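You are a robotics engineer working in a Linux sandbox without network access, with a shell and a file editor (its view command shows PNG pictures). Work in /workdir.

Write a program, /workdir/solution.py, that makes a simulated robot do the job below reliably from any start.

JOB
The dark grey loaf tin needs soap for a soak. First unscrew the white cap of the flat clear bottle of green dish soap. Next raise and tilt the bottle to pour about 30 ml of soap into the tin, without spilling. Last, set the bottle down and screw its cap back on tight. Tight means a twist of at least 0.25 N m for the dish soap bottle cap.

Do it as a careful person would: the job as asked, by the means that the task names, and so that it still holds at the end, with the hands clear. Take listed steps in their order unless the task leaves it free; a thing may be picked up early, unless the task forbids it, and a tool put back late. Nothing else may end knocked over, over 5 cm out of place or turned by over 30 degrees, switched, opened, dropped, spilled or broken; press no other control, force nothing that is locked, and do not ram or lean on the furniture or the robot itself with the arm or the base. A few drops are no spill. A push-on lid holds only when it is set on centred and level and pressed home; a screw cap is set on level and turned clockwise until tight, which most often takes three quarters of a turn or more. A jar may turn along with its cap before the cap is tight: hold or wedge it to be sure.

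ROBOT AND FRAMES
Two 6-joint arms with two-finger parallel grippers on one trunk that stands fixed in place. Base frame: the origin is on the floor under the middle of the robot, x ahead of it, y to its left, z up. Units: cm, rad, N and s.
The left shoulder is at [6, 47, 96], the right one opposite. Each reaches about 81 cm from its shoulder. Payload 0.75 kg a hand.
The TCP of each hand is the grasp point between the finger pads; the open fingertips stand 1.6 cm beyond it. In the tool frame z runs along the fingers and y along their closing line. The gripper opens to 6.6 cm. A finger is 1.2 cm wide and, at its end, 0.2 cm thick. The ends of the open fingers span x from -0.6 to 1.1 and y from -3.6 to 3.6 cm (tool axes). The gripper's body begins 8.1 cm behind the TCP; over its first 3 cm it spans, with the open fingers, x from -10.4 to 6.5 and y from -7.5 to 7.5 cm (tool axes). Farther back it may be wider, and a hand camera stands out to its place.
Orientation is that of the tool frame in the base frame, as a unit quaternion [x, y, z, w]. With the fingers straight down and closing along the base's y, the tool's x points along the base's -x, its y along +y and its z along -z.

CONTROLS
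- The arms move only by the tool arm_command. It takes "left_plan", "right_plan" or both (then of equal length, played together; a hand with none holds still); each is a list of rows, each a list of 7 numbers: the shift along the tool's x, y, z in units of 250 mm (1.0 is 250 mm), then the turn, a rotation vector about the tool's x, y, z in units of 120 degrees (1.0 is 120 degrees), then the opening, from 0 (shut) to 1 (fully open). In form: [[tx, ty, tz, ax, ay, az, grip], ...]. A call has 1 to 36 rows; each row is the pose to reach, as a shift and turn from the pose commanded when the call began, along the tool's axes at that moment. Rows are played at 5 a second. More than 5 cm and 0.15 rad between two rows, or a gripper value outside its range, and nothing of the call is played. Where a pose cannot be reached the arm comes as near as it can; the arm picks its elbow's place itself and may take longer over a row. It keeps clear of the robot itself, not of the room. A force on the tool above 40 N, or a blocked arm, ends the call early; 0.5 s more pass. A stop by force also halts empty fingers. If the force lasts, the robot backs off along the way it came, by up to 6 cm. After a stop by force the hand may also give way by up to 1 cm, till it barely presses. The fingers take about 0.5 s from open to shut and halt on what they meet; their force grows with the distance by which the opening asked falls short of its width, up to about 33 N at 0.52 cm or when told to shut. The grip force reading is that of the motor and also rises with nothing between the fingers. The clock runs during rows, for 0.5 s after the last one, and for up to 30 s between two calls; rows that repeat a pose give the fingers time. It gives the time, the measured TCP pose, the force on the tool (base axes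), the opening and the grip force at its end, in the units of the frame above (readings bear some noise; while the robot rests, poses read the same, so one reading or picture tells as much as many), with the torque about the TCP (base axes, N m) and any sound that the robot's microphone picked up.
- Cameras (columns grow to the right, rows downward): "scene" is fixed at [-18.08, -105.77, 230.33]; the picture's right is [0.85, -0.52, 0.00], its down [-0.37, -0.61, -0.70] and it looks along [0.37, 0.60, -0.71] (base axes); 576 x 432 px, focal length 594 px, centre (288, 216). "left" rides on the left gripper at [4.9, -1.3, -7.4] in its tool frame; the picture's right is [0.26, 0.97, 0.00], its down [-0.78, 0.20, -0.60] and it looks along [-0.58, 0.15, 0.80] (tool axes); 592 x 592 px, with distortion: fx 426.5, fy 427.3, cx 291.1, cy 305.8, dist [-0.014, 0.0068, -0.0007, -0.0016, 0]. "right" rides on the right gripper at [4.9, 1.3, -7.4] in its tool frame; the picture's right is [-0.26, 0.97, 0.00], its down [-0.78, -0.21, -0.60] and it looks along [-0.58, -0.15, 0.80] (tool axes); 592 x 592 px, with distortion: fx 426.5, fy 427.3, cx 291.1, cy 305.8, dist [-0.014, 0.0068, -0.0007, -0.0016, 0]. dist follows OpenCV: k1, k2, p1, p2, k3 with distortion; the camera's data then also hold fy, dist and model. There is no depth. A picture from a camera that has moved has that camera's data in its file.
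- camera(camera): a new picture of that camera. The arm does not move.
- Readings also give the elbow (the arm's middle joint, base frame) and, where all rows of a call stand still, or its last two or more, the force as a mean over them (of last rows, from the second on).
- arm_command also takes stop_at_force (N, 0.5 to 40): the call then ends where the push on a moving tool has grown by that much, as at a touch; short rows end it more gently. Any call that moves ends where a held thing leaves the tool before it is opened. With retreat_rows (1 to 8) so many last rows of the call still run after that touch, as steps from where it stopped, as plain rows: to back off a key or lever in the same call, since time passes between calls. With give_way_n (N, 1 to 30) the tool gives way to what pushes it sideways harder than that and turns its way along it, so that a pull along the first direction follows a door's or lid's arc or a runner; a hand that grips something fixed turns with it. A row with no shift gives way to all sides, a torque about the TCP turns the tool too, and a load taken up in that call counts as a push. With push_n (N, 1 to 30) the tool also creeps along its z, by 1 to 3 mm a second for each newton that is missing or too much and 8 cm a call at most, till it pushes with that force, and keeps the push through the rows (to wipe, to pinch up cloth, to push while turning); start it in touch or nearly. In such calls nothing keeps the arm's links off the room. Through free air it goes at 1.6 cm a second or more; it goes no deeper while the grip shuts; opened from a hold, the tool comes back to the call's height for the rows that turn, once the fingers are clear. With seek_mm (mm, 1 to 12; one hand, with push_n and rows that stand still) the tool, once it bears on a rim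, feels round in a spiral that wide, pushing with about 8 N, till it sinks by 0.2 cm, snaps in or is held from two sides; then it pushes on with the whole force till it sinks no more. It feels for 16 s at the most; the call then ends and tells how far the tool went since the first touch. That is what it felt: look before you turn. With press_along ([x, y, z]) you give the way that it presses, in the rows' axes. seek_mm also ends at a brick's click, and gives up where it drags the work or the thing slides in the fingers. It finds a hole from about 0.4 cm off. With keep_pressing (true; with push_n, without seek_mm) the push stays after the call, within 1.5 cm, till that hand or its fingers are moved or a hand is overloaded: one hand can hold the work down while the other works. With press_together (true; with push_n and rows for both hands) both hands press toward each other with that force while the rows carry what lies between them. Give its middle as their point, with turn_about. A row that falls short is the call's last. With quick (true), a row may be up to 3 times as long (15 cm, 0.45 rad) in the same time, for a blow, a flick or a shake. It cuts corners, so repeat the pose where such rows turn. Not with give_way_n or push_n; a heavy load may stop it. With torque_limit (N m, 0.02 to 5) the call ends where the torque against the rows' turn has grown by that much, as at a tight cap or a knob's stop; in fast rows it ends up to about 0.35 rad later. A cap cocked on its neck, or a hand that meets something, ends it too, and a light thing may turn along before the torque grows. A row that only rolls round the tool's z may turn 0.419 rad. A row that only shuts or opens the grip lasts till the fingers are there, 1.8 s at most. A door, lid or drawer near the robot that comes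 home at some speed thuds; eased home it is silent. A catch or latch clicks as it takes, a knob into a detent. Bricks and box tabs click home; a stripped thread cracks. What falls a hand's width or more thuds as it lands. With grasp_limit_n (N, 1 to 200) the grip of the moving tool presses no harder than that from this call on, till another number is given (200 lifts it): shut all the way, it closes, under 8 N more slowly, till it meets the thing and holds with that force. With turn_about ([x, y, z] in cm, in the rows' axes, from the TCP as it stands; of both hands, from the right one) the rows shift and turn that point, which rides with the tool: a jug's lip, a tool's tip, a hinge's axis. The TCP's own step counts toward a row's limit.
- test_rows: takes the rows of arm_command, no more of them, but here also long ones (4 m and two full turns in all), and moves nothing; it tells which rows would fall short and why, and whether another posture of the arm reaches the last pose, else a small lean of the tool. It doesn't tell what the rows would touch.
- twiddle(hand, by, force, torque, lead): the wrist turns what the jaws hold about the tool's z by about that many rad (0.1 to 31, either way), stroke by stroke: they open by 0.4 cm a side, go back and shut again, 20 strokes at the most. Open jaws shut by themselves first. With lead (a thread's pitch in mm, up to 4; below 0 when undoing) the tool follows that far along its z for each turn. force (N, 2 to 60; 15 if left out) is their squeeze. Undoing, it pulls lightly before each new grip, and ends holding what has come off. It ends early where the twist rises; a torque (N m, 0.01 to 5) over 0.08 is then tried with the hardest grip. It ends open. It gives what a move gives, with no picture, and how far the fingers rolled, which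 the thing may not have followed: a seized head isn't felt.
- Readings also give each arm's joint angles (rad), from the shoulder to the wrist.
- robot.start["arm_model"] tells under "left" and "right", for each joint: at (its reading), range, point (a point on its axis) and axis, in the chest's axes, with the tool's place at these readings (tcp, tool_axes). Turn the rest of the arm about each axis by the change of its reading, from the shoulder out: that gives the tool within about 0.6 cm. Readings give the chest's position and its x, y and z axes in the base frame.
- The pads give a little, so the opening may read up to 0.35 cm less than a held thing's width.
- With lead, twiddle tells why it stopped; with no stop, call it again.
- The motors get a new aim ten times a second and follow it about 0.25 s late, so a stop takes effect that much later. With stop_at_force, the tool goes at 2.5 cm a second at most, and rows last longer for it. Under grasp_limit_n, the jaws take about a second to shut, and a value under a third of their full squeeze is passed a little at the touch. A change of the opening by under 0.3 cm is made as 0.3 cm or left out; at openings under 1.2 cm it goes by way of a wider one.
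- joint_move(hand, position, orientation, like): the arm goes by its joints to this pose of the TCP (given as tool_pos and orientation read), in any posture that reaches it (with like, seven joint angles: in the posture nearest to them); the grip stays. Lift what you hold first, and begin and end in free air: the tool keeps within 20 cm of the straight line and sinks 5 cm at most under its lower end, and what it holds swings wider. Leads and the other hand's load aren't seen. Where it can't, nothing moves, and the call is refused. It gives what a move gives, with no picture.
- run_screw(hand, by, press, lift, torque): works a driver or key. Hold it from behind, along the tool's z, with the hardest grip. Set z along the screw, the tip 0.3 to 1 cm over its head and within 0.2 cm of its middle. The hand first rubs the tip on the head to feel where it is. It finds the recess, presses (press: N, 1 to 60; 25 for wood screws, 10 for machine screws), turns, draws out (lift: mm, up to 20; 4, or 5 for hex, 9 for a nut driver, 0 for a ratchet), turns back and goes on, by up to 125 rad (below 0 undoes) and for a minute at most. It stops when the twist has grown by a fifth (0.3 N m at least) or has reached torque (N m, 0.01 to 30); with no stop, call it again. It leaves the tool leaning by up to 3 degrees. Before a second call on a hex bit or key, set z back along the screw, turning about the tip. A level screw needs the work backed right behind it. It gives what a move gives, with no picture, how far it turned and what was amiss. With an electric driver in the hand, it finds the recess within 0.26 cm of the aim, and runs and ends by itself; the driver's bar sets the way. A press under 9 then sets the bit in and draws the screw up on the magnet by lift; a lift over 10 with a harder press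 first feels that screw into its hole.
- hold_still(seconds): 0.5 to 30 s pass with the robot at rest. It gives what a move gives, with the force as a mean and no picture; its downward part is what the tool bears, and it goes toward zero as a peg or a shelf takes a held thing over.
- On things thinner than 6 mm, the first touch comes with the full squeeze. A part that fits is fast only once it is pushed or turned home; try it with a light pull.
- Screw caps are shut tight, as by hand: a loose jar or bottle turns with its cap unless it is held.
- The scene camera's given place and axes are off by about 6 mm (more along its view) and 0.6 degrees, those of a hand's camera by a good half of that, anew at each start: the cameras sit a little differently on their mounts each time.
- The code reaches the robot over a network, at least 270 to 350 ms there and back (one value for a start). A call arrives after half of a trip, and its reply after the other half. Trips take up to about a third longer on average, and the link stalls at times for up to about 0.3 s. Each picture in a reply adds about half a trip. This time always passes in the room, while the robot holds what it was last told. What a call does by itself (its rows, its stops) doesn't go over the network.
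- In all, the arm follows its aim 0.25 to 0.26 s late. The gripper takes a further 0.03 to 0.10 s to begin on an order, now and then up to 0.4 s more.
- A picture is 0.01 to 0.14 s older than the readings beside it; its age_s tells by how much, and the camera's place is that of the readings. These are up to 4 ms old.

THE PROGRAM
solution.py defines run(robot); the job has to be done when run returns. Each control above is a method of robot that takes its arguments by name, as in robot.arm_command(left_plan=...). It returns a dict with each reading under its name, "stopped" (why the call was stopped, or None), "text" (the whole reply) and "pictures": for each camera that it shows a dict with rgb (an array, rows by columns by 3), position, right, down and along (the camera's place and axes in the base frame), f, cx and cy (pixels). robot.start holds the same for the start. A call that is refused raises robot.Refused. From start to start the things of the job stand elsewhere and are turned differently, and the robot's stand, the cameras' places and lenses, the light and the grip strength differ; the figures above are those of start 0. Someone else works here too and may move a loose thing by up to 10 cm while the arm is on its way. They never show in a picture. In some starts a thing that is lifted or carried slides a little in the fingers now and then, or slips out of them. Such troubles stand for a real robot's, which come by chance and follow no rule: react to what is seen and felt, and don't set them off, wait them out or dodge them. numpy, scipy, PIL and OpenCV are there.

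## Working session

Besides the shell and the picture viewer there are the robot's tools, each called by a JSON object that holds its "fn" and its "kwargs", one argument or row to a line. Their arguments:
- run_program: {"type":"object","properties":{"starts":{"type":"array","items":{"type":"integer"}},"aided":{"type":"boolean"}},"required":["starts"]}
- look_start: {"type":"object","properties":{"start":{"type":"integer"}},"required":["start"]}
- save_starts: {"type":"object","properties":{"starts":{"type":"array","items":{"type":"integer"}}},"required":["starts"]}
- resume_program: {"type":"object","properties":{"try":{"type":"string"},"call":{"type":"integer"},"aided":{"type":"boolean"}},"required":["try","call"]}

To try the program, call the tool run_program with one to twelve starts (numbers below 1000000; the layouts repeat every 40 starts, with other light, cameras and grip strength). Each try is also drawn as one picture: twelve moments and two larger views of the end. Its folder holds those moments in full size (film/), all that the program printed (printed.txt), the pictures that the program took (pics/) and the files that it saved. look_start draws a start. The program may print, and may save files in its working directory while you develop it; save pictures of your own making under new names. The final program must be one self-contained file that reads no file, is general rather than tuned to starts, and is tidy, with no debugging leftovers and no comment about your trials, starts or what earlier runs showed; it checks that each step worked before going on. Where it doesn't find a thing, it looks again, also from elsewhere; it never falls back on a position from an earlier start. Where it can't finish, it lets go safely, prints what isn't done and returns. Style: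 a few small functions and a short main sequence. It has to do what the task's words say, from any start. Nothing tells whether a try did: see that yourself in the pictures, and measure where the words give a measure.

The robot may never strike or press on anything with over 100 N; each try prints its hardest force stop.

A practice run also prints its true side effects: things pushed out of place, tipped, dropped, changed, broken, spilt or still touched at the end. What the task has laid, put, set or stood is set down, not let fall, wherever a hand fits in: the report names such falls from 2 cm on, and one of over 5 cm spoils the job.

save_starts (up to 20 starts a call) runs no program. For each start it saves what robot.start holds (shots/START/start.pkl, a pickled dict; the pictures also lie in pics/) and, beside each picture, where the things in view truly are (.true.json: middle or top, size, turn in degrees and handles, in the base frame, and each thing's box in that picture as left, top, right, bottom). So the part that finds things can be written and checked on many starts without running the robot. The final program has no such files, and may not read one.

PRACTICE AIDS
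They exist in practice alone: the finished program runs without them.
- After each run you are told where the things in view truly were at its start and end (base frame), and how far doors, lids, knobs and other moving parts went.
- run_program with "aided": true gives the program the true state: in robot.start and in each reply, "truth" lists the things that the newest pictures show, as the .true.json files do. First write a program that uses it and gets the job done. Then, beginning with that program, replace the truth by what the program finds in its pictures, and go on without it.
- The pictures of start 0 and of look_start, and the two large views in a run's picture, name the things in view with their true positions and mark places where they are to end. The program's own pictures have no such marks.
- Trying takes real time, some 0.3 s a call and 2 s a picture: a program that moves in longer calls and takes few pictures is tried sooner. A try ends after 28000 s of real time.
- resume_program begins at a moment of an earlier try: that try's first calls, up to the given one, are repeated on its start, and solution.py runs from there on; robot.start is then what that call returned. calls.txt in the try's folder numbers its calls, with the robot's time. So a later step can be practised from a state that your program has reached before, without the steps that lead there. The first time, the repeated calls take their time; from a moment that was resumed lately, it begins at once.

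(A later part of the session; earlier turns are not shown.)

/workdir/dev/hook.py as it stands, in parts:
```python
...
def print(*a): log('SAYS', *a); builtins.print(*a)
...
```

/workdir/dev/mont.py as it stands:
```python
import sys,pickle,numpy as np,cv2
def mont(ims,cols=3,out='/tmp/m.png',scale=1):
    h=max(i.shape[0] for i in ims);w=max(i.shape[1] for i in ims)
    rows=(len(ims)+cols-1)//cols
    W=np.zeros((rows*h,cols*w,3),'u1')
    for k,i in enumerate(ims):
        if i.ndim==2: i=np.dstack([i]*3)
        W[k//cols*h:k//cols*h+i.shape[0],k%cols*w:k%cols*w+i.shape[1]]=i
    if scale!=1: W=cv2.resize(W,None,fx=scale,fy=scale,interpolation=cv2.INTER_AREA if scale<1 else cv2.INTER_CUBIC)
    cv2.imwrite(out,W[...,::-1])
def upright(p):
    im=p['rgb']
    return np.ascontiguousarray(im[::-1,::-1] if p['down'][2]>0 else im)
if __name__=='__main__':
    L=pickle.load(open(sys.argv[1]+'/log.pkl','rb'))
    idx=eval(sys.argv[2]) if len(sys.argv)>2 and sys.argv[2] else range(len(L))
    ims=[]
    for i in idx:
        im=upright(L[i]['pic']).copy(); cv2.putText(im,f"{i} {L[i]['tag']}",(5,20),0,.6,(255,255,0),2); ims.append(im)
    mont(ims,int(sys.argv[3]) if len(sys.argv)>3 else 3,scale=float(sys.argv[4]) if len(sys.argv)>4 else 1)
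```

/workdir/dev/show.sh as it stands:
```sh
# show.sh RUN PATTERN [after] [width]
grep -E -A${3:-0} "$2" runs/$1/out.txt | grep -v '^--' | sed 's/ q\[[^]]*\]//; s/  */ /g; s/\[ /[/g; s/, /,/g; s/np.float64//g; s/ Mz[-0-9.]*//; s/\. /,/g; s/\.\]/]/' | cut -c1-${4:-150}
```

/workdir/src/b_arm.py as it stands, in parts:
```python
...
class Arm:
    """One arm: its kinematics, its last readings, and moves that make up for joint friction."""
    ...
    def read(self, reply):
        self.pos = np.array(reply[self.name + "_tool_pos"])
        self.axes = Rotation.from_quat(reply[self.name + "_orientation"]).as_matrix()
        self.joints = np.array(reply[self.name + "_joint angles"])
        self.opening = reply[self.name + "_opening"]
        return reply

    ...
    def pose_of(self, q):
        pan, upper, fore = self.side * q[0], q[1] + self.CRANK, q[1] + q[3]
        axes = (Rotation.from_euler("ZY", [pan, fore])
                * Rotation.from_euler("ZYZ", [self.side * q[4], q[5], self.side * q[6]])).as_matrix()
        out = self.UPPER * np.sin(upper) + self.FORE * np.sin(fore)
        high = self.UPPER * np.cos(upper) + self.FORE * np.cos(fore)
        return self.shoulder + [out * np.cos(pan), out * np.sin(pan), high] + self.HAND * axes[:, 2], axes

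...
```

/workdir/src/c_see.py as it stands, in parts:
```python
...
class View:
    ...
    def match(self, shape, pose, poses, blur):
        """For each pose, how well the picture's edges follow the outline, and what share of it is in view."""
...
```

```bash
cd /workdir && python dev/sum.py 024; sh dev/show.sh 024_start38 "hold_bottle|raise_bottle|set_down|over_neck|FIT (OPEN|CAP)" 0 190 | cut -c1-190 | head -70
```

```text
3 578s T.83 B.48 stir0 str1 Mz B[38.4,24.3,100.7] y-110 t0 C[90.9] y-150 t0 | dry8 2,4,7,12,13,17,21,23,24,27,28,29 at[-4.8 -1.5] off[-1.3 -1.0] shown1.0; STOP 175 395s r set_down<close_bottle approached as far as the arm can: row 7 (row 7: joint 3 at its end (1 is at ; STOP 177 404s r set_down<close_bottle  35 (right hand): the arm was blocked; the commanded pose is now the measure; STOP 181 420s r go<set_down<close_bottle approached as far as the arm can: row 1 (row 1: the arm can't take that pose; STOP 184 427s r go<set_down<close_bottle approached as far as the arm can: row 2 (row 2: the arm can't take that pose; STOP 186 430s r go<set_down<close_bottle approached as far as the arm can: row 4 (row 4: joint 2, 3 at its end (1 is ; STOP 189 441s r go<set_down<close_bottle approached as far as the arm can: row 2 (row 2: the arm is stretched; short ; STOP 192 449s r go<set_down<close_bottle approached as far as the arm can: row 2 (row 2: the arm is stretched; short ; STOP 195 457s r lower<set_down<close_bottle approached as far as the arm can: row 2 (row 2: the arm is stretched; short ; STOP 200 474s r rest<set_down<close_bottle approached as far as the arm can: row 3 (row 3: the arm is stretched; short ; "The job is not finished: it found no way there; nothing moved"; STOP 214 506s r go<withdraw<let_go<give_up  17 (right hand): the arm was blocked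 (hand on something outside); the comma; STOP 218 521s r go<withdraw<let_go<give_up approached as far as the arm can: row 1 (row 1: the arm can't take that pose; STOP 221 529s r rest<withdraw<let_go<give_up approached as far as the arm can: row 1 (row 1: the arm can't take that pose; STOP 224 534s r go<withdraw<let_go<give_up approached as far as the arm can: row 4 (row 4: joint 3 at its end (1 is at ; STOP 226 537s r go<withdraw<let_go<give_up approached as far as the arm can: row 7 (row 7: joint 3 at its end (1 is at ; STOP 228 547s r go<withdraw<let_go<give_up  36 (right hand): the arm was blocked; the commanded pose is now the measure
10 517s T.86 B.51 C.79 O.48 stir6 str4 Mz.52,.56 B[31.7,19.9,100.7] y-115 t0 C[110.8] y126 t0 | dry6 2,2,11,14,14,21,21,24,28 at[-2.6 0.1] off[0.4 -0.5] shown1.0
16 436s T.79 B.47 stir0 str1 Mz B[46.2,22.5,100.7] y64 t0 C[111.1] y-31 t0 | STOP 97 267s l roll<unscrew<open_bottle approached as far as the arm can: row 9 (row 9: joint 5 at its end (1 is at ; STOP 120 319s l roll<unscrew<open_bottle  10 (left hand): the held thing left the tool; the commanded pose is now the; STOP 122 323s l roll<unscrew<open_bottle approached as far as the arm can: row 9 (row 9: joint 5, 6 at its end (1 is ; STOP 148 384s l roll<unscrew<open_bottle  10 (left hand): the held thing left the tool; the commanded pose is now the; STOP 150 388s l roll<unscrew<open_bottle approached as far as the arm can: row 8 (row 8: joint 5, 6 at its end (1 is ; STOP 160 407s l go<unscrew<open_bottle  3 (left hand): the force on the tool passed its limit at 40 N (the readings; "The job is not finished: the cap didn't come off"
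17 576s T.78 B.50 C.74 O.54 stir1 str2 Mz.58,.54 B[38.6,25.2,100.7] y64 t0 C[110.8] y-95 t0 | drag_tin dragged=[-5.84 -7.26 0.]; dry8 6,9,13,15,18,20,22,25,27,28,28,29 at[-7.5 0.7] off[1.5 0.4] shown1.0; drag_tin dragged=[-0.22 0.15 0.]
24 485s T.80 B.50 C.78 O.46 stir4 str2 Mz.32,.58 B[32.3,15.7,100.7] y-112 t0 C[110.8] y92 t0 | dry6 2,6,12,13,17,22,26,26,28,30 at[0.6 1.3] off[0.9 -1.1] shown0.9
31 469s T.75 B.46 C.73 O.49 stir4 str2 Mz.24,.47 B[29.9,22.2,100.7] y-112 t0 C[110.8] y94 t0 | dry8 8,11,11,13,17,17,22,24,27,30 at[-2.2 0.3] off[2.2 -0.3] shown0.9
37 525s T.81 B.49 C.84 O.48 stir3 str2 Mz.55,.6 B[35.0,24.6,100.7] y-110 t0 C[110.8] y114 t0 | drag_tin dragged=[-1.42 -1.24 0.]; dry8 2,6,11,11,17,17,25,25,29 at[-1.5 -0.3] off[0.4 0.2] shown1.0
38 567s T.65 B.47 C.71 O.41 stir16 str2 Mz.59,.55 B[31.1,17.6,100.7] y68 t0 C[110.8] y-78 t0 | dry8 5,5,10,13,16,16,20,21,23,25,28,28,29,30 at[-7.3 1.4] off[-0.2 2.7] shown0.8
61 183s r go<close_in<from_front<hold_bottle<open_bottle [26.71 6.74 118.43] o6.59 F[-1,2,-8] B[31.5,18.1,100.7] y71 t0 C[31.5,18.1,110.8] y71 t0 right joints allow a turn about the tool's z
62 184s r go<close_in<from_front<hold_bottle<open_bottle [26.73 6.7 118.57] o6.59 F[-0,5,-7] B[31.5,18.1,100.7] y71 t0 C[31.5,18.1,110.8] y71 t0 right joints allow a turn about the tool's z 
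63 PIC11 right close_in<from_front<hold_bottle<open_bottle
64 190s r go<close_in<from_front<hold_bottle<open_bottle [27.69 13.62 114.45] o6.59 F[-7,-13,-2] B[31.5,18.1,100.7] y71 t0 C[31.5,18.1,110.8] y71 t0 right joints allow a turn about the tool'
65 PIC12 right close_in<from_front<hold_bottle<open_bottle
66 203s r go<hold_bottle<open_bottle [27.34 11.34 113.67] o6.59 F[7,17,-1] B[31.5,18.1,100.7] y71 t0 C[31.5,18.1,110.8] y71 t0 right joints allow a turn about the tool's z of: [2.967,-2.967]
67 205s r go<hold_bottle<open_bottle [27.67 12.2 102.69] o6.59 F[0,2,6] B[31.5,18.1,100.7] y71 t0 C[31.5,18.1,110.8] y71 t0 right joints allow a turn about the tool's z of: [2.967,-2.967]
68 206s r go<hold_bottle<open_bottle [27.33 12.28 102.88] o6.59 F[5,11,-8] B[31.5,18.1,100.7] y71 t0 C[31.5,18.1,110.8] y71 t0 right joints allow a turn about the tool's z of: [2.967,-2.967]
69 207s r fingers<grip_waist<hold_bottle<open_bottle [27.22 12.33 102.92] o6.59 F[5,10,-7] B[31.5,18.1,100.7] y71 t0 C[31.5,18.1,110.8] y71 t0 right joints allow a turn about the tool's z of
70 210s r go<grip_waist<hold_bottle<open_bottle [30,18.83 103.2 ] o6.59 F[-6,-18,2] B[31.5,18.1,100.7] y71 t0 C[31.5,18.1,110.8] y71 t0 right joints allow a turn about the tool's z of: [2.96
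71 212s r fingers<grip_waist<hold_bottle<open_bottle [30.05 18.89 103.21] o3.82 F[-5,-15,3] B[31.8,18.1,100.7] y70 t2 C[32.2,17.9,110.8] y70 t2 right joints allow a turn about the tool's z o
72 213s r rest<grip_waist<hold_bottle<open_bottle [29.89 19.01 103.2 ] o3.82 F[-4,-9,4] B[31.7,18.1,100.7] y71 t1 C[31.9,18.1,110.8] y71 t1 right joints allow a turn about the tool's z of: [
 NOTE hold_bottle offset=[-1.45 1.01 -0,] 
98 277s r go<raise_bottle<pour [29.49 19.02 103.59] o3.82 F[9,19,-7] B[31.3,18.0,101.1] y73 t3 C[26.7,47.2,118.8] y80 t1 right joints allow a turn about the tool's z of: [2.967,-2.967]
99 279s r go<raise_bottle<pour [29.82 18.79 104.43] o3.85 F[6,14,-6] B[31.8,18.1,101.1] y73 t7 C[26.7,47.2,118.8] y80 t1 right joints allow a turn about the tool's z of: [2.967,-2.967]
100 281s r go<carry<raise_bottle<pour [29.67 18.96 111.2 ] o3.85 F[-1,1,-10] B[31.6,18.2,107.9] y73 t7 C[26.7,47.2,118.8] y80 t1 right joints allow a turn about the tool's z of: [2.967,-2.96
101 283s r go<carry<raise_bottle<pour [28.11 15.11 118.28] o3.85 F[-0,2,-10] B[29.3,13.3,115.1] y74 t10 C[26.6,47.2,118.8] y80 t1 right joints allow a turn about the tool's z of: [2.967,-2.9
175 391s l go<park<set_down<close_bottle [27.01 46.63 119.92] o2.92 F[10,-0,9] B[54.4,9.4,108.6] y38 t69 C[27.0,46.6,118.3] y79 t1 left joints allow a turn about the tool's z of: [2.967,-2.9
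176 394s r set_down<close_bottle [52.11 13.91 113.08] o3.56 F[-3,-12,4] B[53.9,10.9,110.4] y36 t31 C[26.9,46.6,118.3] y79 t1 right joints allow a turn about the tool's z of: [2.618,-3.665]
177 396s r set_down<close_bottle [51.99 14.25 112.01] o3.53 F[3,6,-2] B[53.0,12.4,109.3] y31 t5 C[26.9,46.6,118.2] y79 t1 right joints allow a turn about the tool's z of: [2.094,-4.189]
178 400s r set_down<close_bottle [28.34 14.59 118.65] o3.49 F[7,22,6] B[29.1,12.5,116.7] y70 t9 C[26.9,46.6,118.2] y79 t1 right joints allow a turn about the tool's z of: [2.967,-3.142]
179 403s r set_down<close_bottle [29.44 18.21 113.28] o3.49 F[-0,3,5] B[31.4,16.7,111.0] y68 t10 C[26.8,46.6,118.2] y79 t1 right joints allow a turn about the tool's z of: [2.967,-2.967]
180 405s r go<set_down<close_bottle [29.68 18.31 109.03] o3.49 F[2,2,4] B[31.3,16.8,106.9] y68 t8 C[26.8,46.6,118.2] y79 t1 right joints allow a turn about the tool's z of: [2.967,-2.967]
181 407s r go<set_down<close_bottle [29.57 18.11 104.16] o3.46 F[-2,-2,2] B[31.1,16.5,102.1] y68 t3 C[26.8,46.6,118.2] y79 t1 right joints allow a turn about the tool's z of: [2.967,-2.967]
182 408s r go<set_down<close_bottle [29.75 18.66 106.39] o3.46 F[-7,-17,-1] B[31.4,17.1,104.3] y68 t6 C[26.8,46.6,118.2] y79 t1 right joints allow a turn about the tool's z of: [2.967,-2.967
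183 410s r go<set_down<close_bottle [29.83 18.89 106.9 ] o3.46 F[-7,-17,1] B[31.5,17.4,104.8] y68 t6 C[26.8,46.6,118.2] y79 t1 right joints allow a turn about the tool's z of: [2.967,-2.967]
184 412s r lower<set_down<close_bottle [29.82 18.79 104.9 ] o3.46 F[1,3,5] B[31.5,17.3,102.8] y69 t6 C[26.8,46.6,118.3] y79 t1 right joints allow a turn about the tool's z of: [2.967,-2.967]
185 413s r lower<set_down<close_bottle [29.99 18.83 104.14] o3.46 F[-1,-4,2] B[31.6,17.3,102.0] y68 t6 C[26.8,46.6,118.3] y79 t1 right joints allow a turn about the tool's z of: [2.967,-2.96
186 415s r lower<set_down<close_bottle [30,18.91 102.96] o3.46 F[-4,-12,3] B[31.7,17.4,100.9] y68 t5 C[26.8,46.6,118.3] y79 t1 right joints allow a turn about the tool's z of: [2.967,-2.967]
187 416s r lower<set_down<close_bottle [30.02 18.93 102.96] o3.46 F[-6,-15,6] B[31.7,17.4,100.9] y68 t5 C[26.8,46.6,118.3] y79 t1 right joints allow a turn about the tool's z of: [2.967,-2.9
188 417s r rest<set_down<close_bottle [30.38 18.83 103.01] o3.46 F[-3,-4,-3] B[32.1,17.3,100.9] y68 t5 C[26.8,46.7,118.3] y79 t1 right joints allow a turn about the tool's z of: [2.967,-2.96
189 419s r fingers<grip_waist<set_down<close_bottle [30.38 18.88 103.08] o6.59 F[-2,-3,-3] B[33.0,17.6,100.7] y68 t2 C[26.8,46.7,118.3] y79 t1 right joints allow a turn about the tool's z of
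190 420s r go<grip_waist<set_down<close_bottle [30.46 18.8 103.19] o6.59 F[2,3,5] B[32.6,18.0,100.7] y68 t1 C[26.8,46.7,118.3] y79 t1 right joints allow a turn about the tool's z of: [2.967,
191 421s r go<grip_waist<set_down<close_bottle [29.62 18.65 103.69] o6.59 F[8,20,-5] B[32.8,17.9,100.7] y68 t0 C[26.7,46.7,118.3] y79 t1 right joints allow a turn about the tool's z of: [2.9
192 422s r go<grip_waist<set_down<close_bottle [29.6 18.93 103.7 ] o6.59 F[-5,-18,2] B[32.8,17.9,100.7] y68 t0 C[26.7,46.7,118.3] y79 t1 right joints allow a turn about the tool's z of: [2.9
193 424s r go<grip_waist<set_down<close_bottle [29.8 18.82 102.99] o6.59 F[-1,-2,4] B[32.8,17.9,100.7] y68 t0 C[26.7,46.7,118.3] y79 t1 right joints allow a turn about the tool's z of: [2.96
194 425s r fingers<grip_waist<set_down<close_bottle [29.8 18.81 102.9 ] o3.82 F[-2,-1,4] B[32.0,18.3,100.8] y68 t5 C[26.7,46.7,118.3] y79 t1 right joints allow a turn about the tool's z of: 
195 426s r rest<grip_waist<set_down<close_bottle [29.75 18.84 102.9 ] o3.82 F[-1,-7,3] B[32.0,18.3,100.8] y68 t5 C[26.7,46.7,118.3] y79 t1 right joints allow a turn about the tool's z of: [2
197 436s l go<over_neck<seat_cap<close_bottle [29.19 19.63 115.02] o2.92 F[-0,2,3] B[31.9,18.3,100.8] y68 t5 C[29.4,20.1,113.4] y-169 t3 left joints allow a turn about the tool's z of: [5.76
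198 437s l go<over_neck<seat_cap<close_bottle [29.8 20,114.82] o2.92 F[-4,4,-1] B[32.0,18.3,100.8] y68 t5 C[30.0,20.5,113.2] y-168 t4 left joints allow a turn about the tool's z of: [5.76,-0
199 PIC39 left over_neck<seat_cap<close_bottle
 FIT CAP 0.71 [30.19 19.63 93.07 0,1.19 0.25] err[0.19 -0.87 0.67] yaw-12
 FIT OPEN 0.41 [30.7 18.07 89.55 66.72 -1.06 -5.7 ] err[-1.3 -0.33 -0.55] yaw-1
 NOTE over_neck seat=[31.75 17.79 111.95] [30.71 18.36 111.45]
213 470s l go<over_neck<seat_cap<close_bottle [29.57 20.07 113.77] o2.92 F[10,-13,11] B[31.7,18.5,100.8] y68 t4 C[29.9,20.5,112.2] y-169 t4 left joints allow a turn about the tool's z of: [5
214 472s l go<over_neck<seat_cap<close_bottle [29.9 20.13 114.96] o2.92 F[-9,10,-11] B[31.7,18.5,100.8] y68 t4 C[30.2,20.5,113.4] y-169 t3 left joints allow a turn about the tool's z of: [5.
215 PIC40 left over_neck<seat_cap<close_bottle
 FIT CAP 0.73 [30.28 19.76 93.25 0,-3.23 -4.98] err[0.08 -0.74 0.65] yaw-11
 FIT OPEN 0.42 [30.76 18.35 89.79 68.06 -2.44 -4.74] err[-0.94 -0.15 -0.31] yaw0
 NOTE over_neck seat=[31.75 17.79 111.95] [30.67 18.58 111.61]
228 503s l go<over_neck<seat_cap<close_bottle [29.6 20.32 114.01] o2.92 F[10,-12,8] B[31.7,18.5,100.8] y68 t3 C[29.9,20.8,112.6] y-169 t0 left joints allow a turn about the tool's z of: [5.7
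229 505s l go<over_neck<seat_cap<close_bottle [29.79 20.14 114.57] o2.92 F[1,-1,-5] B[31.7,18.5,100.8] y68 t3 C[30.1,20.5,113.1] y-170 t3 left joints allow a turn about the tool's z of: [5.7
230 PIC41 left over_neck<seat_cap<close_bottle
 FIT CAP 0.72 [30.2 19.77 92.99 0,-3.35 -4.03] err[0.1 -0.73 0.59] yaw-10
 FIT OPEN 0.42 [31.31 18,90.25 68.31 -0.93 -1.41] err[-0.39 -0.5 0.15] yaw0
 NOTE over_neck seat=[31.75 17.79 111.95] [30.95 18.34 111.85]
```

```bash
cd /workdir && sh dev/show.sh 024_start16 "NOTE|FIT|lower|grip_waist|fingers<fetch" 0 170 | sed 's/ \(left\|right\) joints.*//' | head -44; cat dev/mock.py | head -80
```

```text
 FIT TIN 0.79 [63.17 16.79 89.01 73.48 0.62 6.06] err[0.87 2.09 -0.99] yaw0
 FIT BOTTLE 0.70 [68.26 -11.24 90.61 -26.36 -2.98 -6.13] err[-0.84 0.56 0.61] yaw1
 FIT BOTTLE 0.67 [66.89 -10.66 91.24 337.76 -4.32 -6.93] err[-2.21 1.14 1.24] yaw5
 FIT BOTTLE 0.70 [67.33 -10.69 91.2 333.62 -4.09 -6.9 ] err[-1.77 1.11 1.2 ] yaw1
16 56s r fingers<fetch<open_bottle [67.49 -10.79 111.91] o2.84 F[-9,-7,0] B[69.2,-11.9,100.7] y-27 t1 C[69.2,-12.1,110.8] y-27 t1
 FIT TIN 0.79 [63.6 16.27 89.34 73.8 1.31 6.67] err[1.3 1.57 -0.66] yaw1
 NOTE choose_spot spot=[40,21,90] 
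30 80s r lower<fetch<open_bottle [40.15 21.11 112.07] o2.84 F[12,28,1] B[42.2,20.6,101.0] y6 t1 C[42.3,20.5,111.1] y6 t1
31 82s r lower<fetch<open_bottle [40.07 21.1 111.84] o2.84 F[7,23,1] B[42.2,20.6,100.7] y6 t0 C[42.2,20.5,110.8] y6 t0
 FIT BOTTLE 0.66 [41.88 22.6 90.54 7.01 1.72 3.77] err[-0.62 2,0.54] yaw1
 FIT BOTTLE 0.64 [42.26 22.04 90.73 7.88 1.72 4.73] err[-0.24 1.44 0.73] yaw2
 FIT BOTTLE 0.49 [43.24 21.83 90.93 16.72 1.29 5.56] err[0.74 1.23 0.93] yaw11
 FIT BOTTLE 0.65 [42.92 22.37 90.44 60.33 1.6 4.53] err[-0.28 1.77 0.44] yaw3
 FIT BOTTLE 0.57 [43.1 22,90.68 60.6 1.66 4.67] err[-0.1 1.4 0.68] yaw4
 FIT BOTTLE 0.54 [44.07 21.82 90.94 54.22 2.04 6.32] err[0.87 1.22 0.94] yaw-3
 FIT BOTTLE 0.75 [41.13 20.84 91.19 58.11 -0.16 -7.84] err[-2.07 0.24 1.19] yaw1
 FIT BOTTLE 0.73 [41.18 20.96 91.26 57.51 -0.16 -7.99] err[-2.02 0.36 1.26] yaw1
74 212s r fingers<grip_waist<hold_bottle<open_bottle [37.98 14.77 104.07] o6.6 F[1,1,5] B[43.2,20.6,100.7] y57 t0 C[43.2,20.6,110.8] y57 t0
75 215s r go<grip_waist<hold_bottle<open_bottle [41.4 20.95 104.33] o6.6 F[-12,-25,1] B[43.2,20.6,100.7] y57 t0 C[43.2,20.6,110.8] y57 t0
76 217s r fingers<grip_waist<hold_bottle<open_bottle [41.3 21.08 104.34] o3.94 F[-1,-4,4] B[43.5,20.5,100.7] y57 t2 C[43.7,20.4,110.8] y57 t2
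77 218s r rest<grip_waist<hold_bottle<open_bottle [41.29 21.09 104.33] o3.94 F[-10,-19,2] B[43.4,20.5,100.7] y57 t2 C[43.7,20.4,110.8] y57 t2
 NOTE hold_bottle offset=[-2.4 -0.95 0,] 
 FIT BOTTLE 0.55 [43.56 22.13 90.67 56.94 1.95 5.65] err[-0.14 1.63 0.67] yaw-0
 FIT BOTTLE 0.48 [43.63 21.83 90.8 66.29 1.81 5.47] err[-0.07 1.33 0.8 ] yaw9
 FIT BOTTLE 0.48 [44.5 21.6 90.94 57.07 2.63 6.7 ] err[0.9 1,0.94] yaw0
 FIT BOTTLE 0.53 [43.37 22.36 90.74 60.04 1.41 5.11] err[-0.13 1.76 0.44] yaw2
 FIT BOTTLE 0.49 [43.42 22.03 91.08 248.99 0.68 5.89] err[-0.08 1.43 0.78] yaw11
 FIT BOTTLE 0.48 [44.35 21.6 91.33 249.88 4.74 5.96] err[0.85 1,1.03] yaw12
 FIT BOTTLE 0.53 [43.17 21.97 90.72 61.74 1.92 2.4 ] err[-0.73 1.87 0.32] yaw-2
 FIT BOTTLE 0.47 [43.72 21.48 91.11 64.61 2.49 2.81] err[-0.18 1.38 0.71] yaw1
 FIT BOTTLE 0.48 [44.87 21.11 91.45 59.08 2.77 4.66] err[0.97 1.01 1.05] yaw-5
import json,types,sys,pickle
for f in ('a_head','b_arm','c_see','d_job'): exec(open(f'/workdir/src/{f}.py').read())
np.set_printoptions(precision=1,suppress=True,linewidth=170)
W={}
LO=np.array([-3.05,-1.5,-9,-.1,-3.05,-1.83,-3.05]); HI=np.array([3.05,1.22,9,2.9,3.05,2.2,3.05])
def stage():
    f=sys._getframe(2); n=[]
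    while f and f.f_code.co_name not in('run','<module>'): n.append(f.f_code.co_name); f=f.f_back
    return '<'.join(x for x in n if x not in('go','drive','send','glide'))
def worst(key,v,sign=1):
    if key not in W['w'] or sign*v<sign*W['w'][key][0]: W['w'][key]=(v,stage())
def body(arm):
    P=[[x,y,z] for x in(-10.4,0,6.5) for y in(-7.5,0,7.5) for z in(-8.1,-11,-16)]+[[0,y,z] for y in(-3.6,3.6) for z in(1.6,-3)]
    return np.array(P)@arm.axes.T+arm.pos
def send(self,poses,**o):
    for p,r in poses:
        old=self.joints; q=self.joints_for(p,r)
        alt=q.copy(); alt[4]+=np.pi; alt[6]+=np.pi; alt[5]*=-1
        for c in(q,alt): c[[4,6]]=old[[4,6]]+wrap(c[[4,6]]-old[[4,6]],2*np.pi)
        q=min((q,alt),key=lambda c:np.abs(c-old).sum())
        self.joints=q; self.pos,self.axes=self.pose_of(q)
        worst('lim',float(np.minimum(q-LO,HI-q)[[0,1,4,5,6]].min()))
        J=W['job']; L,R=J.left,J.right
        if J.cap=='off':
            up=-R.axes[:,0]; B=R.pos+np.linspace(-10,11.3,8)[:,None]*up
            worst('Lbottle',float(np.linalg.norm(body(L)[:,None]-B,axis=2).min()) if 'watch' in stage() or self is R else 99)
            if self is R and 'roll<pour' not in stage():
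                t=np.degrees(np.arccos(min(up[2],1))); over=tin_gap(B[-1],W['tin'])<-1
                if not over: worst('tilt',float(t),-1)
                worst('tiltmax',float(t),-1)
                worst('Btin',float(max(tin_gap(B[0],W['tin'])-4,B[0,2]-97-2.5*np.sin(np.radians(t)))))
        worst('LR',float(np.linalg.norm(body(L)[:,None]-body(R),axis=2).min()))
        b=body(self)[:27]; worst('handtin',float(np.maximum(tin_gap(b,W['tin']),b[:,2]-97).min()))
        if J.cap=='tight' and ('tin' in stage() or 'overview' in stage()) and 'choose' not in stage():
            b=body(self); worst('handB',float(np.maximum(np.linalg.norm(b[:,:2]-W['b'][:2],axis=1)-4,b[:,2]-111.7).min()))
        if sys.argv[3:] and J.cap=='off' and self is R and 'roll<pour' not in stage(): builtins.print(stage()[:12],self.pos,B[0],round(t),np.round(q[[0,1,3,4,5,6]],2)*10,L.pos)
    self.aim=poses[-1]
Arm.send=send
_init=Arm.__init__
def init(s,*a): _init(s,*a); s.lag*=0
Arm.__init__=init
def fingers(s,g):
    s.grip=g; st=stage(); s.opening=6.6 if g else 3.9 if 'waist' in st else .5 if 'drag' in st else 2.9; return s.opening
Arm.fingers=fingers
Arm.lower=lambda s,p,a:s.drive(s.joints_for(p,a))
class V:
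    def __init__(s,arm): s.pivot=arm.pos; s.arm=arm
    def find(s,shape,g,*a,**k):
        if shape is TIN:
            if 'aim' in stage(): worst('sight',float(np.degrees(np.arcsin(unit(s.arm.pos+s.arm.axes@LEFT_CAMERA-W['tin'][:3])[2]))))
            return W['tin'].copy(),.9
        return np.r_[g,0,0],.9
    def match(s,*a): return np.ones((2,1))
    def place(s,p,poses): return p[None]+poses[:,None,:3]
Arm.look=lambda s:V(s)
def find_tin(left): overview(left,-35,38); return W['tin'].copy(),W['edge']
def search_bottle(view,m,r):
    b=W['b'].copy()
    if view.arm.name=='right': b[:2]+=W['err']
    return b
floor_colour=lambda *a:0
def puddle(*a):
    W['n']+=1; return 30*(W['n']>12)
_drag=Job.drag_tin
def drag(s,shift):
    W['tin'][:3]+=shift; _drag(s,shift); W['note'].append(f'drag{np.linalg.norm(shift):.0f}')
Job.drag_tin=drag
_fetch=Job.fetch
def fetch(s): _fetch(s); W['b']=np.r_[s.spot,s.heading,0,0]
Job.fetch=fetch
Job.right_height=lambda s:100
Job.over_neck=lambda s,a:s.seat
def seat(s):
    left=s.left; axes=s.upright@turn(UP,-160); left.go(s.seat+7*UP-8*ahead(left.facing(s.seat)),axes,within=2); left.go(s.seat+3*UP,axes,.3); s.cap='loose'; left.go(s.seat,axes)
Job.seat_cap=seat; Job.tighten=lambda s:True
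_ji=Job.__init__
def ji(s,r): _ji(s,r); W['job']=s
Job.__init__=ji
def print(*a): W['note'].append(' '.join(map(str,a)))
import builtins
```

```bash
cd /workdir && cat dev/slide3.py; for s in 3 10 17 24 31 37 38; do echo "== $s"; grep -E "^[0-9]+ [0-9]+s r .*(grip_waist|raise_bottle|pour|set_down)" runs/024_start$s/out.txt | sed -E 's/^([0-9]+) [0-9]+s r ([a-z_<]+) .* o([0-9.]+) .* t([0-9]+) C.*/\1:\3\/\4/' | awk -F'[:/]' '{if (($2-p)^2>0.0008) printf "%s ", $0; p=$2} END {print ""}'; done
```

```text
import sys,re,glob,types
for f in ('a_head','b_arm'): exec(open(f'/workdir/src/{f}.py').read())
num=lambda s:np.array([float(x) for x in re.findall(r'-?\d+\.?\d*',s)])
a=Arm.__new__(Arm); a.side=-1; a.shoulder=np.array([6,47.,96])
for d in sorted(sum((glob.glob(f'/workdir/runs/{r}_start*') for r in sys.argv[1:]),[]),key=lambda d:(int(d.split('start')[-1]),d)):
    o=[]; prev=None
    for l in open(d+'/out.txt'):
        m=re.match(r'(\d+) (\d+)s (l) (\S+) \[(.*?)\] o(\S+) q\[(.*?)\].*B\[(.*?)\] y\S+ t(\d+) C\[(.*?)\] y\S+ t(\d+)',l)
        if not m: continue
        n,t,h,tag,p,op,q,B,bt,C,ct=m.groups()
        if not 2.5<float(op)<3.3 or 'square' in tag: continue
        R=a.pose_of(np.insert(num(q),2,0))[1]; z=((num(C)-num(p))@R)[2]
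        if abs(R[2,2])<.97: continue
        if prev is None or abs(z-prev)>.25: o.append(f"{t}s {tag[:12]} {z:.1f}")
        prev=z
    print(d.split('/')[-1],'; '.join(o))
== 3
69:6.6/0 73:3.83/1 102:3.85/5 167:3.8/69 174:3.77/6 193:3.73/3 
== 10
73:6.55/0 77:3.74/1 175:6.59/0 177:3.74/0 
== 17
81:6.6/0 86:3.84/1 116:3.87/3 117:3.81/11 118:3.78/9 157:3.75/71 198:6.6/1 201:3.84/5 
== 24
70:6.58/0 72:4.03/2 100:3.88/3 145:3.85/71 171:6.54/1 173:3.85/2 
== 31
70:6.59/0 72:3.78/1 103:3.75/2 140:3.62/96 165:3.54/29 167:3.51/8 175:6.59/0 178:3.86/1 
== 37
85:6.59/0 89:3.84/1 116:3.81/2 124:3.84/67 162:3.81/66 188:3.78/14 198:6.56/1 200:3.78/1 
== 38
69:6.59/0 71:3.82/2 99:3.85/7 102:3.67/8 146:3.64/70 173:3.56/70 177:3.53/5 178:3.49/9 181:3.46/3 189:6.59/2 194:3.82/5 
```

```bash
cd /workdir && cat > dev/slide4.py <<'E'
import sys,re,glob,types
for f in ('a_head','b_arm'): exec(open(f'/workdir/src/{f}.py').read())
np.set_printoptions(precision=1,suppress=True)
num=lambda s:np.array([float(x) for x in re.findall(r'-?\d+\.?\d*',s)])
a=Arm.__new__(Arm); a.side=1; a.shoulder=np.array([6,-47.,96])
for d in sorted(sum((glob.glob(f'/workdir/runs/{r}') for r in sys.argv[1:]),[])):
    o=[]; prev=None
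    for l in open(d+'/out.txt'):
        m=re.match(r'(\d+) (\d+)s (r) (\S+) \[(.*?)\] o(\S+) q\[(.*?)\].*B\[(.*?)\] y(\S+) t(\d+) C\[(.*?)\] y\S+ t(\d+)',l)
        if not m: continue
        n,t,h,tag,p,op,q,B,by,bt,C,ct=m.groups()
        if not 3.2<float(op)<4.5: continue
        if 'roll' in tag and float(bt)>75: continue
        R=a.pose_of(np.insert(num(q),2,0))[1]; v=((num(B)-num(p))@R)
        if prev is None or np.linalg.norm(v-prev)>.35 : o.append(f"{n}:{v} o{op} t{bt}"); prev=v
    print(d.split('/')[-1],'; '.join(o).replace('[ ','[').replace('  ',' '))
E
python dev/slide4.py 024_start38 024_start31 024_start17 024_start10
```

```text
024_start10 77:[1.1 1.1 0.1] o3.74 t1; 109:[1.5 1.5 -0.3] o3.74 t1; 110:[0.9 1. -0.4] o3.74 t31; 111:[0.6 0.3 -0.6] o3.74 t71; 165:[0.7 0.9 -0.2] o3.74 t32; 166:[3.7 1.5 0.1] o3.74 t3; 167:[1.1 0.9 0. ] o3.74 t15; 168:[1.  1.3 -0. ] o3.74 t2
024_start17 86:[3.4 2.1 0.6] o3.84 t1; 116:[3.6 1.7 0.9] o3.87 t3; 117:[2.8 1.1 1.1] o3.81 t11; 118:[1.9 1.6 0.3] o3.78 t9; 119:[1.2 1.3 0.3] o3.78 t31; 120:[-0.  0.6 0.4] o3.78 t70; 187:[0.9 1.3 0.2] o3.75 t32; 188:[1.8 1.6 -0. ] o3.75 t9; 189:[2. 1.1 0.9] o3.75 t9; 190:[2.4 1.8 0.8] o3.75 t8; 201:[3.1 1.9 2.1] o3.84 t5
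024_start31 72:[2.3 2.4 -0.1] o3.78 t1; 102:[2.1 1.3 -0.2] o3.78 t17; 103:[2.3 2.2 -0.8] o3.75 t2; 104:[1.2 1.7 -0.7] o3.75 t29; 105:[0.4 0.5 -0.7] o3.75 t69; 141:[0.2 0.7 -1. ] o3.62 t66; 165:[0.9 1.7 -1.2] o3.54 t29; 166:[1.9 2.2 -1.3] o3.54 t4; 167:[1.6 1.3 -0.6] o3.51 t8; 168:[1.8 2.1 -0.6] o3.51 t7; 178:[2.5 2.3 0.5] o3.86 t1
024_start38 71:[2.5 -1.9 -0.3] o3.82 t2; 99:[3.3 -2.1 -0.1] o3.85 t7; 101:[3.4 -1.7 -0.4] o3.85 t10; 102:[3.4 -2.1 0.1] o3.67 t8; 103:[4.4 -1.9 0.1] o3.67 t30; 104:[5.3 -1.1 0. ] o3.67 t69; 173:[5. -0.9 -0.1] o3.56 t70; 176:[4.1 -1.7 -0.1] o3.56 t31; 177:[2.7 -2.1 -0.1] o3.53 t5; 178:[2.4 -1.4 -1.1] o3.49 t9; 179:[2.3 -2.3 -0.9] o3.49 t10; 181:[2.1 -2. -0.9] o3.46 t3; 194:[2.1 -2.2 0.1] o3.82 t5; 254:[1.9 -2.1 -0.2] o3.74 t4
```

```bash
cd /workdir && cat dev/h.py | head -40; ls runs/024_start38/film runs/024_start38/pics | head -70 | tr '\n' ' '
```

```text
import sys,pickle,time,types,glob
sys.path.insert(0,'/workdir/dev')
from mont import mont
for f in ('a_head','b_arm','c_see'): exec(open(f'/workdir/src/{f}.py').read())
np.set_printoptions(precision=2,suppress=True,linewidth=170)
_c={}
def load(run):
    if run not in _c: _c.clear(); _c[run]=pickle.load(open(f'/workdir/runs/{run}/log.pkl','rb'))
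    return _c[run]
def view(e):
    c,r=e['cam'],e['last']
    return View(e['pic'],types.SimpleNamespace(pos=np.array(r[c+'_tool_pos']),axes=Rotation.from_quat(r[c+'_orientation']).as_matrix(),opening=r[c+'_opening']))
def true(e,name):
    for t in e['r']['truth']:
        if t['name']==name: return np.r_[t['centre'][:2],90,t['yaw']]
def draw(v,shape,pose,text='',crop=None,im=None):
    if im is None: im=(255*(v.rgb/255)**.7).astype('u1'); im[v.free==0]//=2
    at,_=v.trace(shape,pose,pose[None]); at=at[0]
    if crop:
        c=at.mean(); s=max(np.ptp(at.real),np.ptp(at.imag))*.65+10; k=crop/(2*s)
        M=np.array([[k,0,crop/2-k*c.real],[0,k,crop/2-k*c.imag]]); im=cv2.warpAffine(im,M,(crop,crop),flags=cv2.INTER_CUBIC); at=(at-c)*k+crop/2*(1+1j)
    for p in at: cv2.circle(im,(int(round(p.real)),int(round(p.imag))),1,(255,0,255),-1)
    if v.axes[1,2]>0: im=np.ascontiguousarray(im[::-1,::-1])
    cv2.putText(im,text,(4,16),0,.5,(255,255,0),1); return im
runs/024_start38/film: 00_0s.png 01_37s.png 02_62s.png 03_91s.png 04_127s.png 05_163s.png 06_216s.png 07_263s.png 08_330s.png 09_413s.png 10_484s.png 11_567s.png  runs/024_start38/pics: 000_left.json 000_left.png 000_right.json 000_right.png 000_scene.json 000_scene.png 004_left.json 004_left.png 008_right.json 008_right.png 011_right.json 011_right.png 014_right.json 014_right.png 025_left.json 025_left.png 051_left.json 051_left.png 054_left.json 054_left.png 057_left.json 057_left.png 071_left.json 071_left.png 073_left.json 073_left.png 076_left.json 076_left.png 083_right.json 083_right.png 085_right.json 085_right.png 096_left.json 096_left.png 098_left.json 098_left.png 102_left.json 102_left.png 135_left.json 135_left.png 138_left.json 138_left.png 141_left.json 141_left.png 144_left.json 144_left.png 147_left.json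 147_left.png 151_left.json 151_left.png 154_left.json 154_left.png 157_left.json 157_left.png 160_left.json 
```

```bash
cd /workdir && cat > dev/seat.py <<'E'
import sys,re,glob,numpy as np
num=lambda s:np.array([float(x) for x in re.findall(r'-?\d+\.?\d*',s)])
for d in sorted(sum((glob.glob(f'/workdir/runs/{r}') for r in sys.argv[1:]),[])):
    o=[]; goal=None
    for l in open(d+'/out.txt'):
        if 'NOTE over_neck' in l: v=num(l); goal=v[3:6]; o.append(f'\n   seat{v[2]-goal[2]:+.1f}')
        m=re.match(r'(\d+) (\d+)s (l) (\S+) \[(.*?)\] o(\S+) q\[(.*?)\].*B\[(.*?)\] y(\S+) t(\d+) C\[(.*?)\] y\S+ t(\d+)',l)
        if not m or goal is None: continue
        n,t,h,tag,p,op,q,B,by,bt,C,ct=m.groups()
        if tag.startswith('bear_down'):
            C=num(C); o.append(f"{num(p)[2]-goal[2]:.2f}/{C[2]-110.8:.1f}" + (f"(d{np.linalg.norm(C[:2]-num(B)[:2]):.1f} t{bt})" if 'stir' not in tag else ''))
        if 'roll<tighten' in tag and 'torque' in l: o.append(f"T{num(p)[2]-goal[2]:.2f}/{num(C)[2]-110.8:.1f}q{num(q)[-1]:.1f}")
    print(d.split('/')[-1],' '.join(o).replace('\n   ',' ',1))
E
python dev/seat.py "024_*" "020_*"
```

```text
020_start0  seat+0.5 2.13/1.5(d0.7 t3) 2.14/1.5 2.09/1.5 2.07/1.5 2.00/1.4 1.35/0.8 0.90/0.3 
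   seat+0.3 1.83/1.5(d0.7 t2) 1.81/1.5 1.68/1.4 1.68/1.4 1.71/1.4 1.70/1.4 1.23/0.9 
   seat+0.5 2.00/1.5(d0.5 t2) 1.97/1.5 1.54/1.0 0.82/0.3 T0.55/0.0q-1.9 T0.90/0.1q-0.1 
   seat+0.3 1.87/1.5(d0.9 t2) 1.84/1.5 1.83/1.5 1.46/1.1 0.69/0.3 T0.43/0.0q-1.9 T0.38/0.1q-0.1
020_start13  seat+0.2 2.00/1.6(d0.9 t8) 1.92/1.6 1.91/1.6 1.40/1.0 0.74/0.4 T0.44/0.1q-1.9 T0.44/0.1q-0.1
020_start16 
020_start17  seat-0.1 1.40/1.1(d0.4 t3) 0.66/0.3 T0.44/0.1q-1.9 T0.36/0.1q-0.1
020_start18  seat+0.3 1.98/1.4(d0.3 t0) 1.97/1.4 1.98/1.5 1.85/1.3 0.83/0.3 T0.64/0.1q-1.9 T0.56/0.0q-0.1
020_start2  seat-0.0 1.60/1.5(d0.5 t2) 1.57/1.5 1.54/1.5 0.43/0.4 T0.28/0.2q-2.0 T0.33/0.1q-0.1
020_start25  seat+0.2 1.66/1.5(d0.4 t1) 1.66/1.4 1.67/1.5 1.66/1.5 0.60/0.4 T0.31/0.1q-2.0 T0.39/0.1q-0.1
020_start30  seat-0.0 1.96/1.6(d0.6 t1) 1.95/1.6 1.89/1.5 1.82/1.4 0.74/0.4 T0.45/0.0q-2.0 T0.34/0.1q-0.1
020_start31 
020_start37  seat-0.2 1.74/1.5(d0.2 t1) 1.68/1.4 1.00/0.7 0.52/0.3 T0.26/0.0q-1.9 T0.33/0.1q-0.1
020_start39  seat-0.6 1.68/1.5(d0.5 t1) 1.65/1.5 1.64/1.5 1.61/1.4 1.59/1.4 1.15/1.0 0.52/0.4 T0.29/0.1q-1.9 T0.38/0.1q-0.1
020_start9  seat+0.1 1.79/1.5(d0.3 t1) 1.74/1.5 1.72/1.5 1.79/1.5 1.56/1.3 0.56/0.3 T0.31/0.0q-2.0 T0.22/0.0q-0.1
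024_start10  seat-0.5 1.17/1.5(d0.4 t0) 1.21/1.5 1.17/1.5 1.12/1.5 1.14/1.5 1.14/1.5 0.41/0.8 T-0.14/0.0q-1.8 T0.04/0.0q-0.1
024_start16 
024_start17  seat-0.2 1.01/0.8(d1.1 t5) 0.62/0.3 T0.40/0.1q-1.9 T0.45/0.1q-0.0
024_start24  seat+0.2 1.77/1.5(d0.2 t2) 1.77/1.5 1.78/1.5 1.14/0.9 0.59/0.3 T0.29/0.0q-2.0 T0.35/0.1q-0.0
024_start3 
024_start31  seat-0.0 1.85/1.5(d0.1 t1) 1.86/1.5 1.85/1.5 0.97/0.6 0.64/0.3 T0.34/0.0q-2.0 T0.46/0.0q-0.1
024_start37  seat-0.3 1.67/1.5(d0.1 t1) 1.68/1.5 0.93/0.7 0.47/0.3 T0.23/0.1q-1.9 T0.26/0.0q-0.1
024_start38  seat+0.5 1.47/0.5(d1.0 t6) 1.44/0.5 1.41/0.4 1.41/0.4 1.36/0.4 1.33/0.3 1.29/0.3 
   seat+0.3 1.10/0.4(d0.5 t3) 1.10/0.4 1.09/0.4 1.09/0.3 1.04/0.4 1.01/0.3 0.99/0.3 
   seat+0.1 1.91/1.5(d0.5 t3) 1.90/1.5 1.87/1.5 1.40/1.0 0.77/0.3 T0.44/0.1q-1.9 T2.40/1.0q-0.6
```

```bash
cd /workdir && grep -E "tighten" runs/024_start38/out.txt | sed 's/ \(left\|right\) joints.*//; s/  */ /g' | cut -c1-330; grep -E "tighten" runs/024_start10/out.txt | sed 's/ \(left\|right\) joints.*//; s/  */ /g' | cut -c1-170
```

```text
242 534s l roll<tighten<close_bottle [ 31.01 18.52 112.41] o2.92 q[ 0.84 0.07 1.27 0.02 1.77 -0.14] F[ 2. -4. 4.] Mz0.07 B[31.6, 18.5, 100.8] y68 t3 C[31.3, 18.9, 111.0] y22 t3 
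243 538s l roll<tighten<close_bottle [ 31.07 18.48 112.29] o2.92 q[ 0.84 0.07 1.27 0.01 1.77 -1.86] F[ 2. 1. -1.] Mz-0.59 B[31.4, 18.6, 100.8] y68 t2 C[31.4, 18.9, 110.9] y-76 t2 stopped in row 13 (left hand): the torque grew by the amount asked; the commanded pose is now the measured one
244 539s l rest<tighten<close_bottle [ 30.99 18.4 113.66] o2.92 q[ 0.85 0.1 1.19 0.01 1.83 -1.85] F[-10. 12. -22.] Mz-0.41 B[31.2, 18.6, 102.1] y68 t1 C[31.3, 18.8, 112.2] y-76 t1 
245 540s l fingers<tighten<close_bottle [ 31.1 18.41 113.93] o5.33 q[ 0.84 0.1 1.18 0.01 1.84 -1.83] F[ -4. 5. -10.] Mz-0.04 B[31.2, 18.6, 102.0] y68 t2 C[31.3, 18.9, 112.1] y-76 t2 
246 542s l roll<tighten<close_bottle [ 31.17 18.51 114.28] o5.33 q[ 0.84 0.1 1.17 0.01 1.85 -0.01] F[-7. 8. -8.] Mz-0.01 B[31.2, 18.5, 101.8] y68 t2 C[31.3, 18.9, 111.9] y-76 t2 
247 544s l fingers<tighten<close_bottle [ 31.17 18.49 114.28] o2.88 q[ 0.84 0.1 1.17 0.01 1.85 -0. ] F[ 1. -0. 0.] Mz-0.06 B[31.3, 18.5, 101.8] y68 t3 C[31.4, 19.0, 111.9] y-76 t3 
248 547s l roll<tighten<close_bottle [ 31.29 18.58 114.25] o2.88 q[ 0.84 0.1 1.17 0.01 1.85 -0.6 ] F[-1. 4. -0.] Mz-0.55 B[31.4, 18.4, 101.7] y67 t3 C[31.6, 19.0, 111.8] y-79 t3 stopped in row 6 (left hand): the torque grew by the amount asked; the commanded pose is now the measured one
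249 548s l rest<tighten<close_bottle [ 31.11 18.5 115.53] o2.88 q[ 0.84 0.12 1.09 0.01 1.91 -0.59] F[-11. 12. -23.] Mz-0.42 B[31.3, 18.5, 102.9] y67 t3 C[31.4, 18.9, 113.0] y-78 t3 
 NOTE tighten True
197 462s l roll<tighten<close_bottle [ 31.85 20.17 111.83] o2.92 q[ 0.85 0.05 1.31 -0.09 1.76 -0.13] F[-4. 3. -3.] Mz0.0 B[31.3, 20.1, 100.7] y-114 t1 C[31.4, 20.4, 111.4
198 467s l roll<tighten<close_bottle [ 31.88 20.24 111.75] o2.92 q[ 0.85 0.05 1.32 -0.09 1.76 -2.79] F[ 3. -5. 8.] Mz0.04 B[31.4, 20.1, 100.7] y-115 t1 C[31.5, 20.3, 111.
199 468s l rest<tighten<close_bottle [ 31.89 20.24 111.71] o2.92 q[ 0.85 0.05 1.32 -0.09 1.76 -2.79] F[ 3. -6. 6.] Mz0.01 B[31.4, 20.1, 100.7] y-115 t1 C[31.6, 20.3, 111.
200 470s l fingers<tighten<close_bottle [ 32.03 20.38 111.67] o5.23 q[ 0.84 0.05 1.32 -0.09 1.75 -2.79] F[ 1. -3. 0.] Mz0.01 B[31.3, 20.2, 100.7] y-115 t1 C[31.4, 20.3, 1
201 472s l roll<tighten<close_bottle [ 32.07 20.46 111.71] o5.23 q[ 0.85 0.05 1.32 -0.1 1.76 -0.01] F[ 3. -4. 2.] Mz-0.02 B[31.3, 20.2, 100.7] y-115 t1 C[31.4, 20.3, 111.
202 474s l fingers<tighten<close_bottle [ 31.84 20.25 111.7 ] o2.89 q[ 0.85 0.05 1.32 -0.09 1.76 -0. ] F[-1. -2. 0.] Mz0.02 B[31.4, 20.1, 100.7] y-115 t1 C[31.5, 20.3, 11
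203 478s l roll<tighten<close_bottle [ 31.79 20.02 111.59] o2.89 q[ 0.85 0.05 1.32 -0.09 1.75 -2.78] F[-4. 1. -2.] Mz0.06 B[31.2, 20.3, 100.8] y-114 t0 C[31.3, 20.2, 111.
204 479s l rest<tighten<close_bottle [ 31.77 20.03 111.6 ] o2.89 q[ 0.85 0.05 1.32 -0.09 1.75 -2.79] F[-1. 0. -1.] Mz-0.06 B[31.2, 20.3, 100.8] y-114 t0 C[31.3, 20.2, 111
205 481s l fingers<tighten<close_bottle [ 32.06 20.25 111.63] o5.26 q[ 0.85 0.05 1.32 -0.1 1.75 -2.79] F[ 3. -2. 3.] Mz0.03 B[31.2, 20.3, 100.8] y-114 t0 C[31.3, 20.2, 11
206 483s l roll<tighten<close_bottle [ 32.1 20.23 111.65] o5.26 q[ 0.85 0.05 1.32 -0.1 1.75 -0.01] F[-1. 0. -2.] Mz-0.04 B[31.2, 20.3, 100.7] y-114 t0 C[31.3, 20.2, 110.9
207 485s l fingers<tighten<close_bottle [ 31.84 19.98 111.62] o2.89 q[ 0.85 0.05 1.32 -0.09 1.75 -0. ] F[-2. -3. -0.] Mz0.0 B[31.2, 20.2, 100.7] y-114 t1 C[31.3, 20.3, 11
208 488s l roll<tighten<close_bottle [ 31.81 19.96 111.48] o2.89 q[ 0.85 0.05 1.33 -0.09 1.74 -1.84] F[ 2. -2. 5.] Mz-0.52 B[31.6, 20.1, 100.7] y-115 t1 C[31.6, 20.2, 110
209 490s l rest<tighten<close_bottle [ 31.79 19.95 111.49] o2.89 q[ 0.85 0.05 1.33 -0.09 1.74 -1.84] F[ 1. -1. -5.] Mz-0.57 B[31.6, 20.1, 100.7] y-115 t1 C[31.6, 20.2, 11
210 491s l fingers<tighten<close_bottle [ 31.84 20.01 111.51] o5.3 q[ 0.85 0.05 1.33 -0.09 1.74 -1.81] F[ 2. -3. -3.] Mz-0.05 B[31.6, 20.1, 100.7] y-115 t1 C[31.6, 20.2, 
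211 493s l roll<tighten<close_bottle [ 31.88 20.02 111.62] o5.3 q[ 0.85 0.05 1.32 -0.09 1.74 -0. ] F[-0. 0. -5.] Mz-0.05 B[31.6, 20.1, 100.7] y-115 t1 C[31.6, 20.2, 110.8
212 495s l fingers<tighten<close_bottle [ 31.89 20.03 111.65] o2.89 q[ 0.85 0.05 1.32 -0.09 1.74 0. ] F[-2. 1. -1.] Mz0.03 B[31.6, 20.1, 100.7] y-115 t1 C[31.5, 20.2, 110
213 497s l roll<tighten<close_bottle [ 31.91 20.05 111.66] o2.89 q[ 0.85 0.05 1.32 -0.09 1.74 -0.09] F[-2. 3. 0.] Mz-0.56 B[31.6, 20.1, 100.7] y-115 t1 C[31.6, 20.2, 110.
214 498s l rest<tighten<close_bottle [ 31.9 20.05 111.66] o2.89 q[ 0.85 0.05 1.32 -0.09 1.74 -0.08] F[-0. -0. -1.] Mz-0.52 B[31.6, 20.1, 100.7] y-115 t1 C[31.5, 20.2, 110
 NOTE tighten True
```

```bash
cd /workdir && grep -l "left the tool" runs/*/out.txt | while read f; do echo $f; grep "left the tool" $f | sed 's/ \(left\|right\) joints.*//; s/  */ /g; s/ q\[[^]]*\]//' | cut -c1-170; done; ls runs/024_start38; cat runs/024_start38/printed.txt | tail -20
```

```text
runs/009_start13/out.txt
15 22s r go [ 66.63 -20.96 114.91] o0.0 F[-2. -2. -2.] Mz0.03 B[66.9, -20.5, 100.7] y102 t0 C[66.9, -20.5, 110.8] y102 t0 stopped in row 1 (right hand): the held thing le
<run_path>.Failed: the right arm was stopped: stopped in row 1 (right hand): the held thing left the tool; the commanded pose is now the measured one
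runs/017_start1/out.txt
67 548s l bear_down<stir [ 33.96 20.16 113.07] o0.0 F[ 6. -5. 10.] Mz0.03 B[34.9, 21.1, 100.8] y66 t2 C[38.9, 39.7, 91.7] y-157 t74 stopped in row 12 (left hand): the hel
TAP 0.55 [-0.63 -0.48 1.49] B[34.9, 21.1, 100.8] y66 t2 C[38.9, 39.7, 91.7] y-157 t74 stopped in row 12 (left hand): the held thing left the tool; the commanded pose is n
runs/019_start37/out.txt
 raise (Slipped if "left the tool" in stopped else Failed)(f"the {self.name} arm was stopped: {stopped}")
runs/020_start31/out.txt
215 434s l go<seat_cap<close_bottle [ 24.96 30.55 119.36] o0.0 F[ 2. -2. 6.] Mz0.09 B[29.8, 22.4, 100.8] y-110 t2 C[50.7, 34.9, 91.5] y64 t90 stopped in row 29 (left hand
SAYS The job is not finished: the left arm was stopped: stopped in row 29 (left hand): the held thing left the tool; the commanded pose is now the measured one
runs/024_start16/out.txt
120 319s l roll<unscrew<open_bottle [ 44.39 23.02 112.5 ] o0.0 F[ 5. -4. 4.] Mz0.0 B[44.0, 20.4, 100.8] y65 t4 C[44.4, 19.8, 111.2] y147 t4 stopped in row 10 (left hand):
148 384s l roll<unscrew<open_bottle [ 44.76 22.07 113.26] o0.0 F[ 2. -2. 4.] Mz0.0 B[44.7, 20.3, 100.9] y64 t7 C[44.4, 19.1, 111.3] y-40 t7 stopped in row 10 (left hand):
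calls.txt
film
film.png
log.pkl
out.txt
pics
printed.txt
solution.py
About 30 ml of 30 ml are in the tin; the cap is tight.
```

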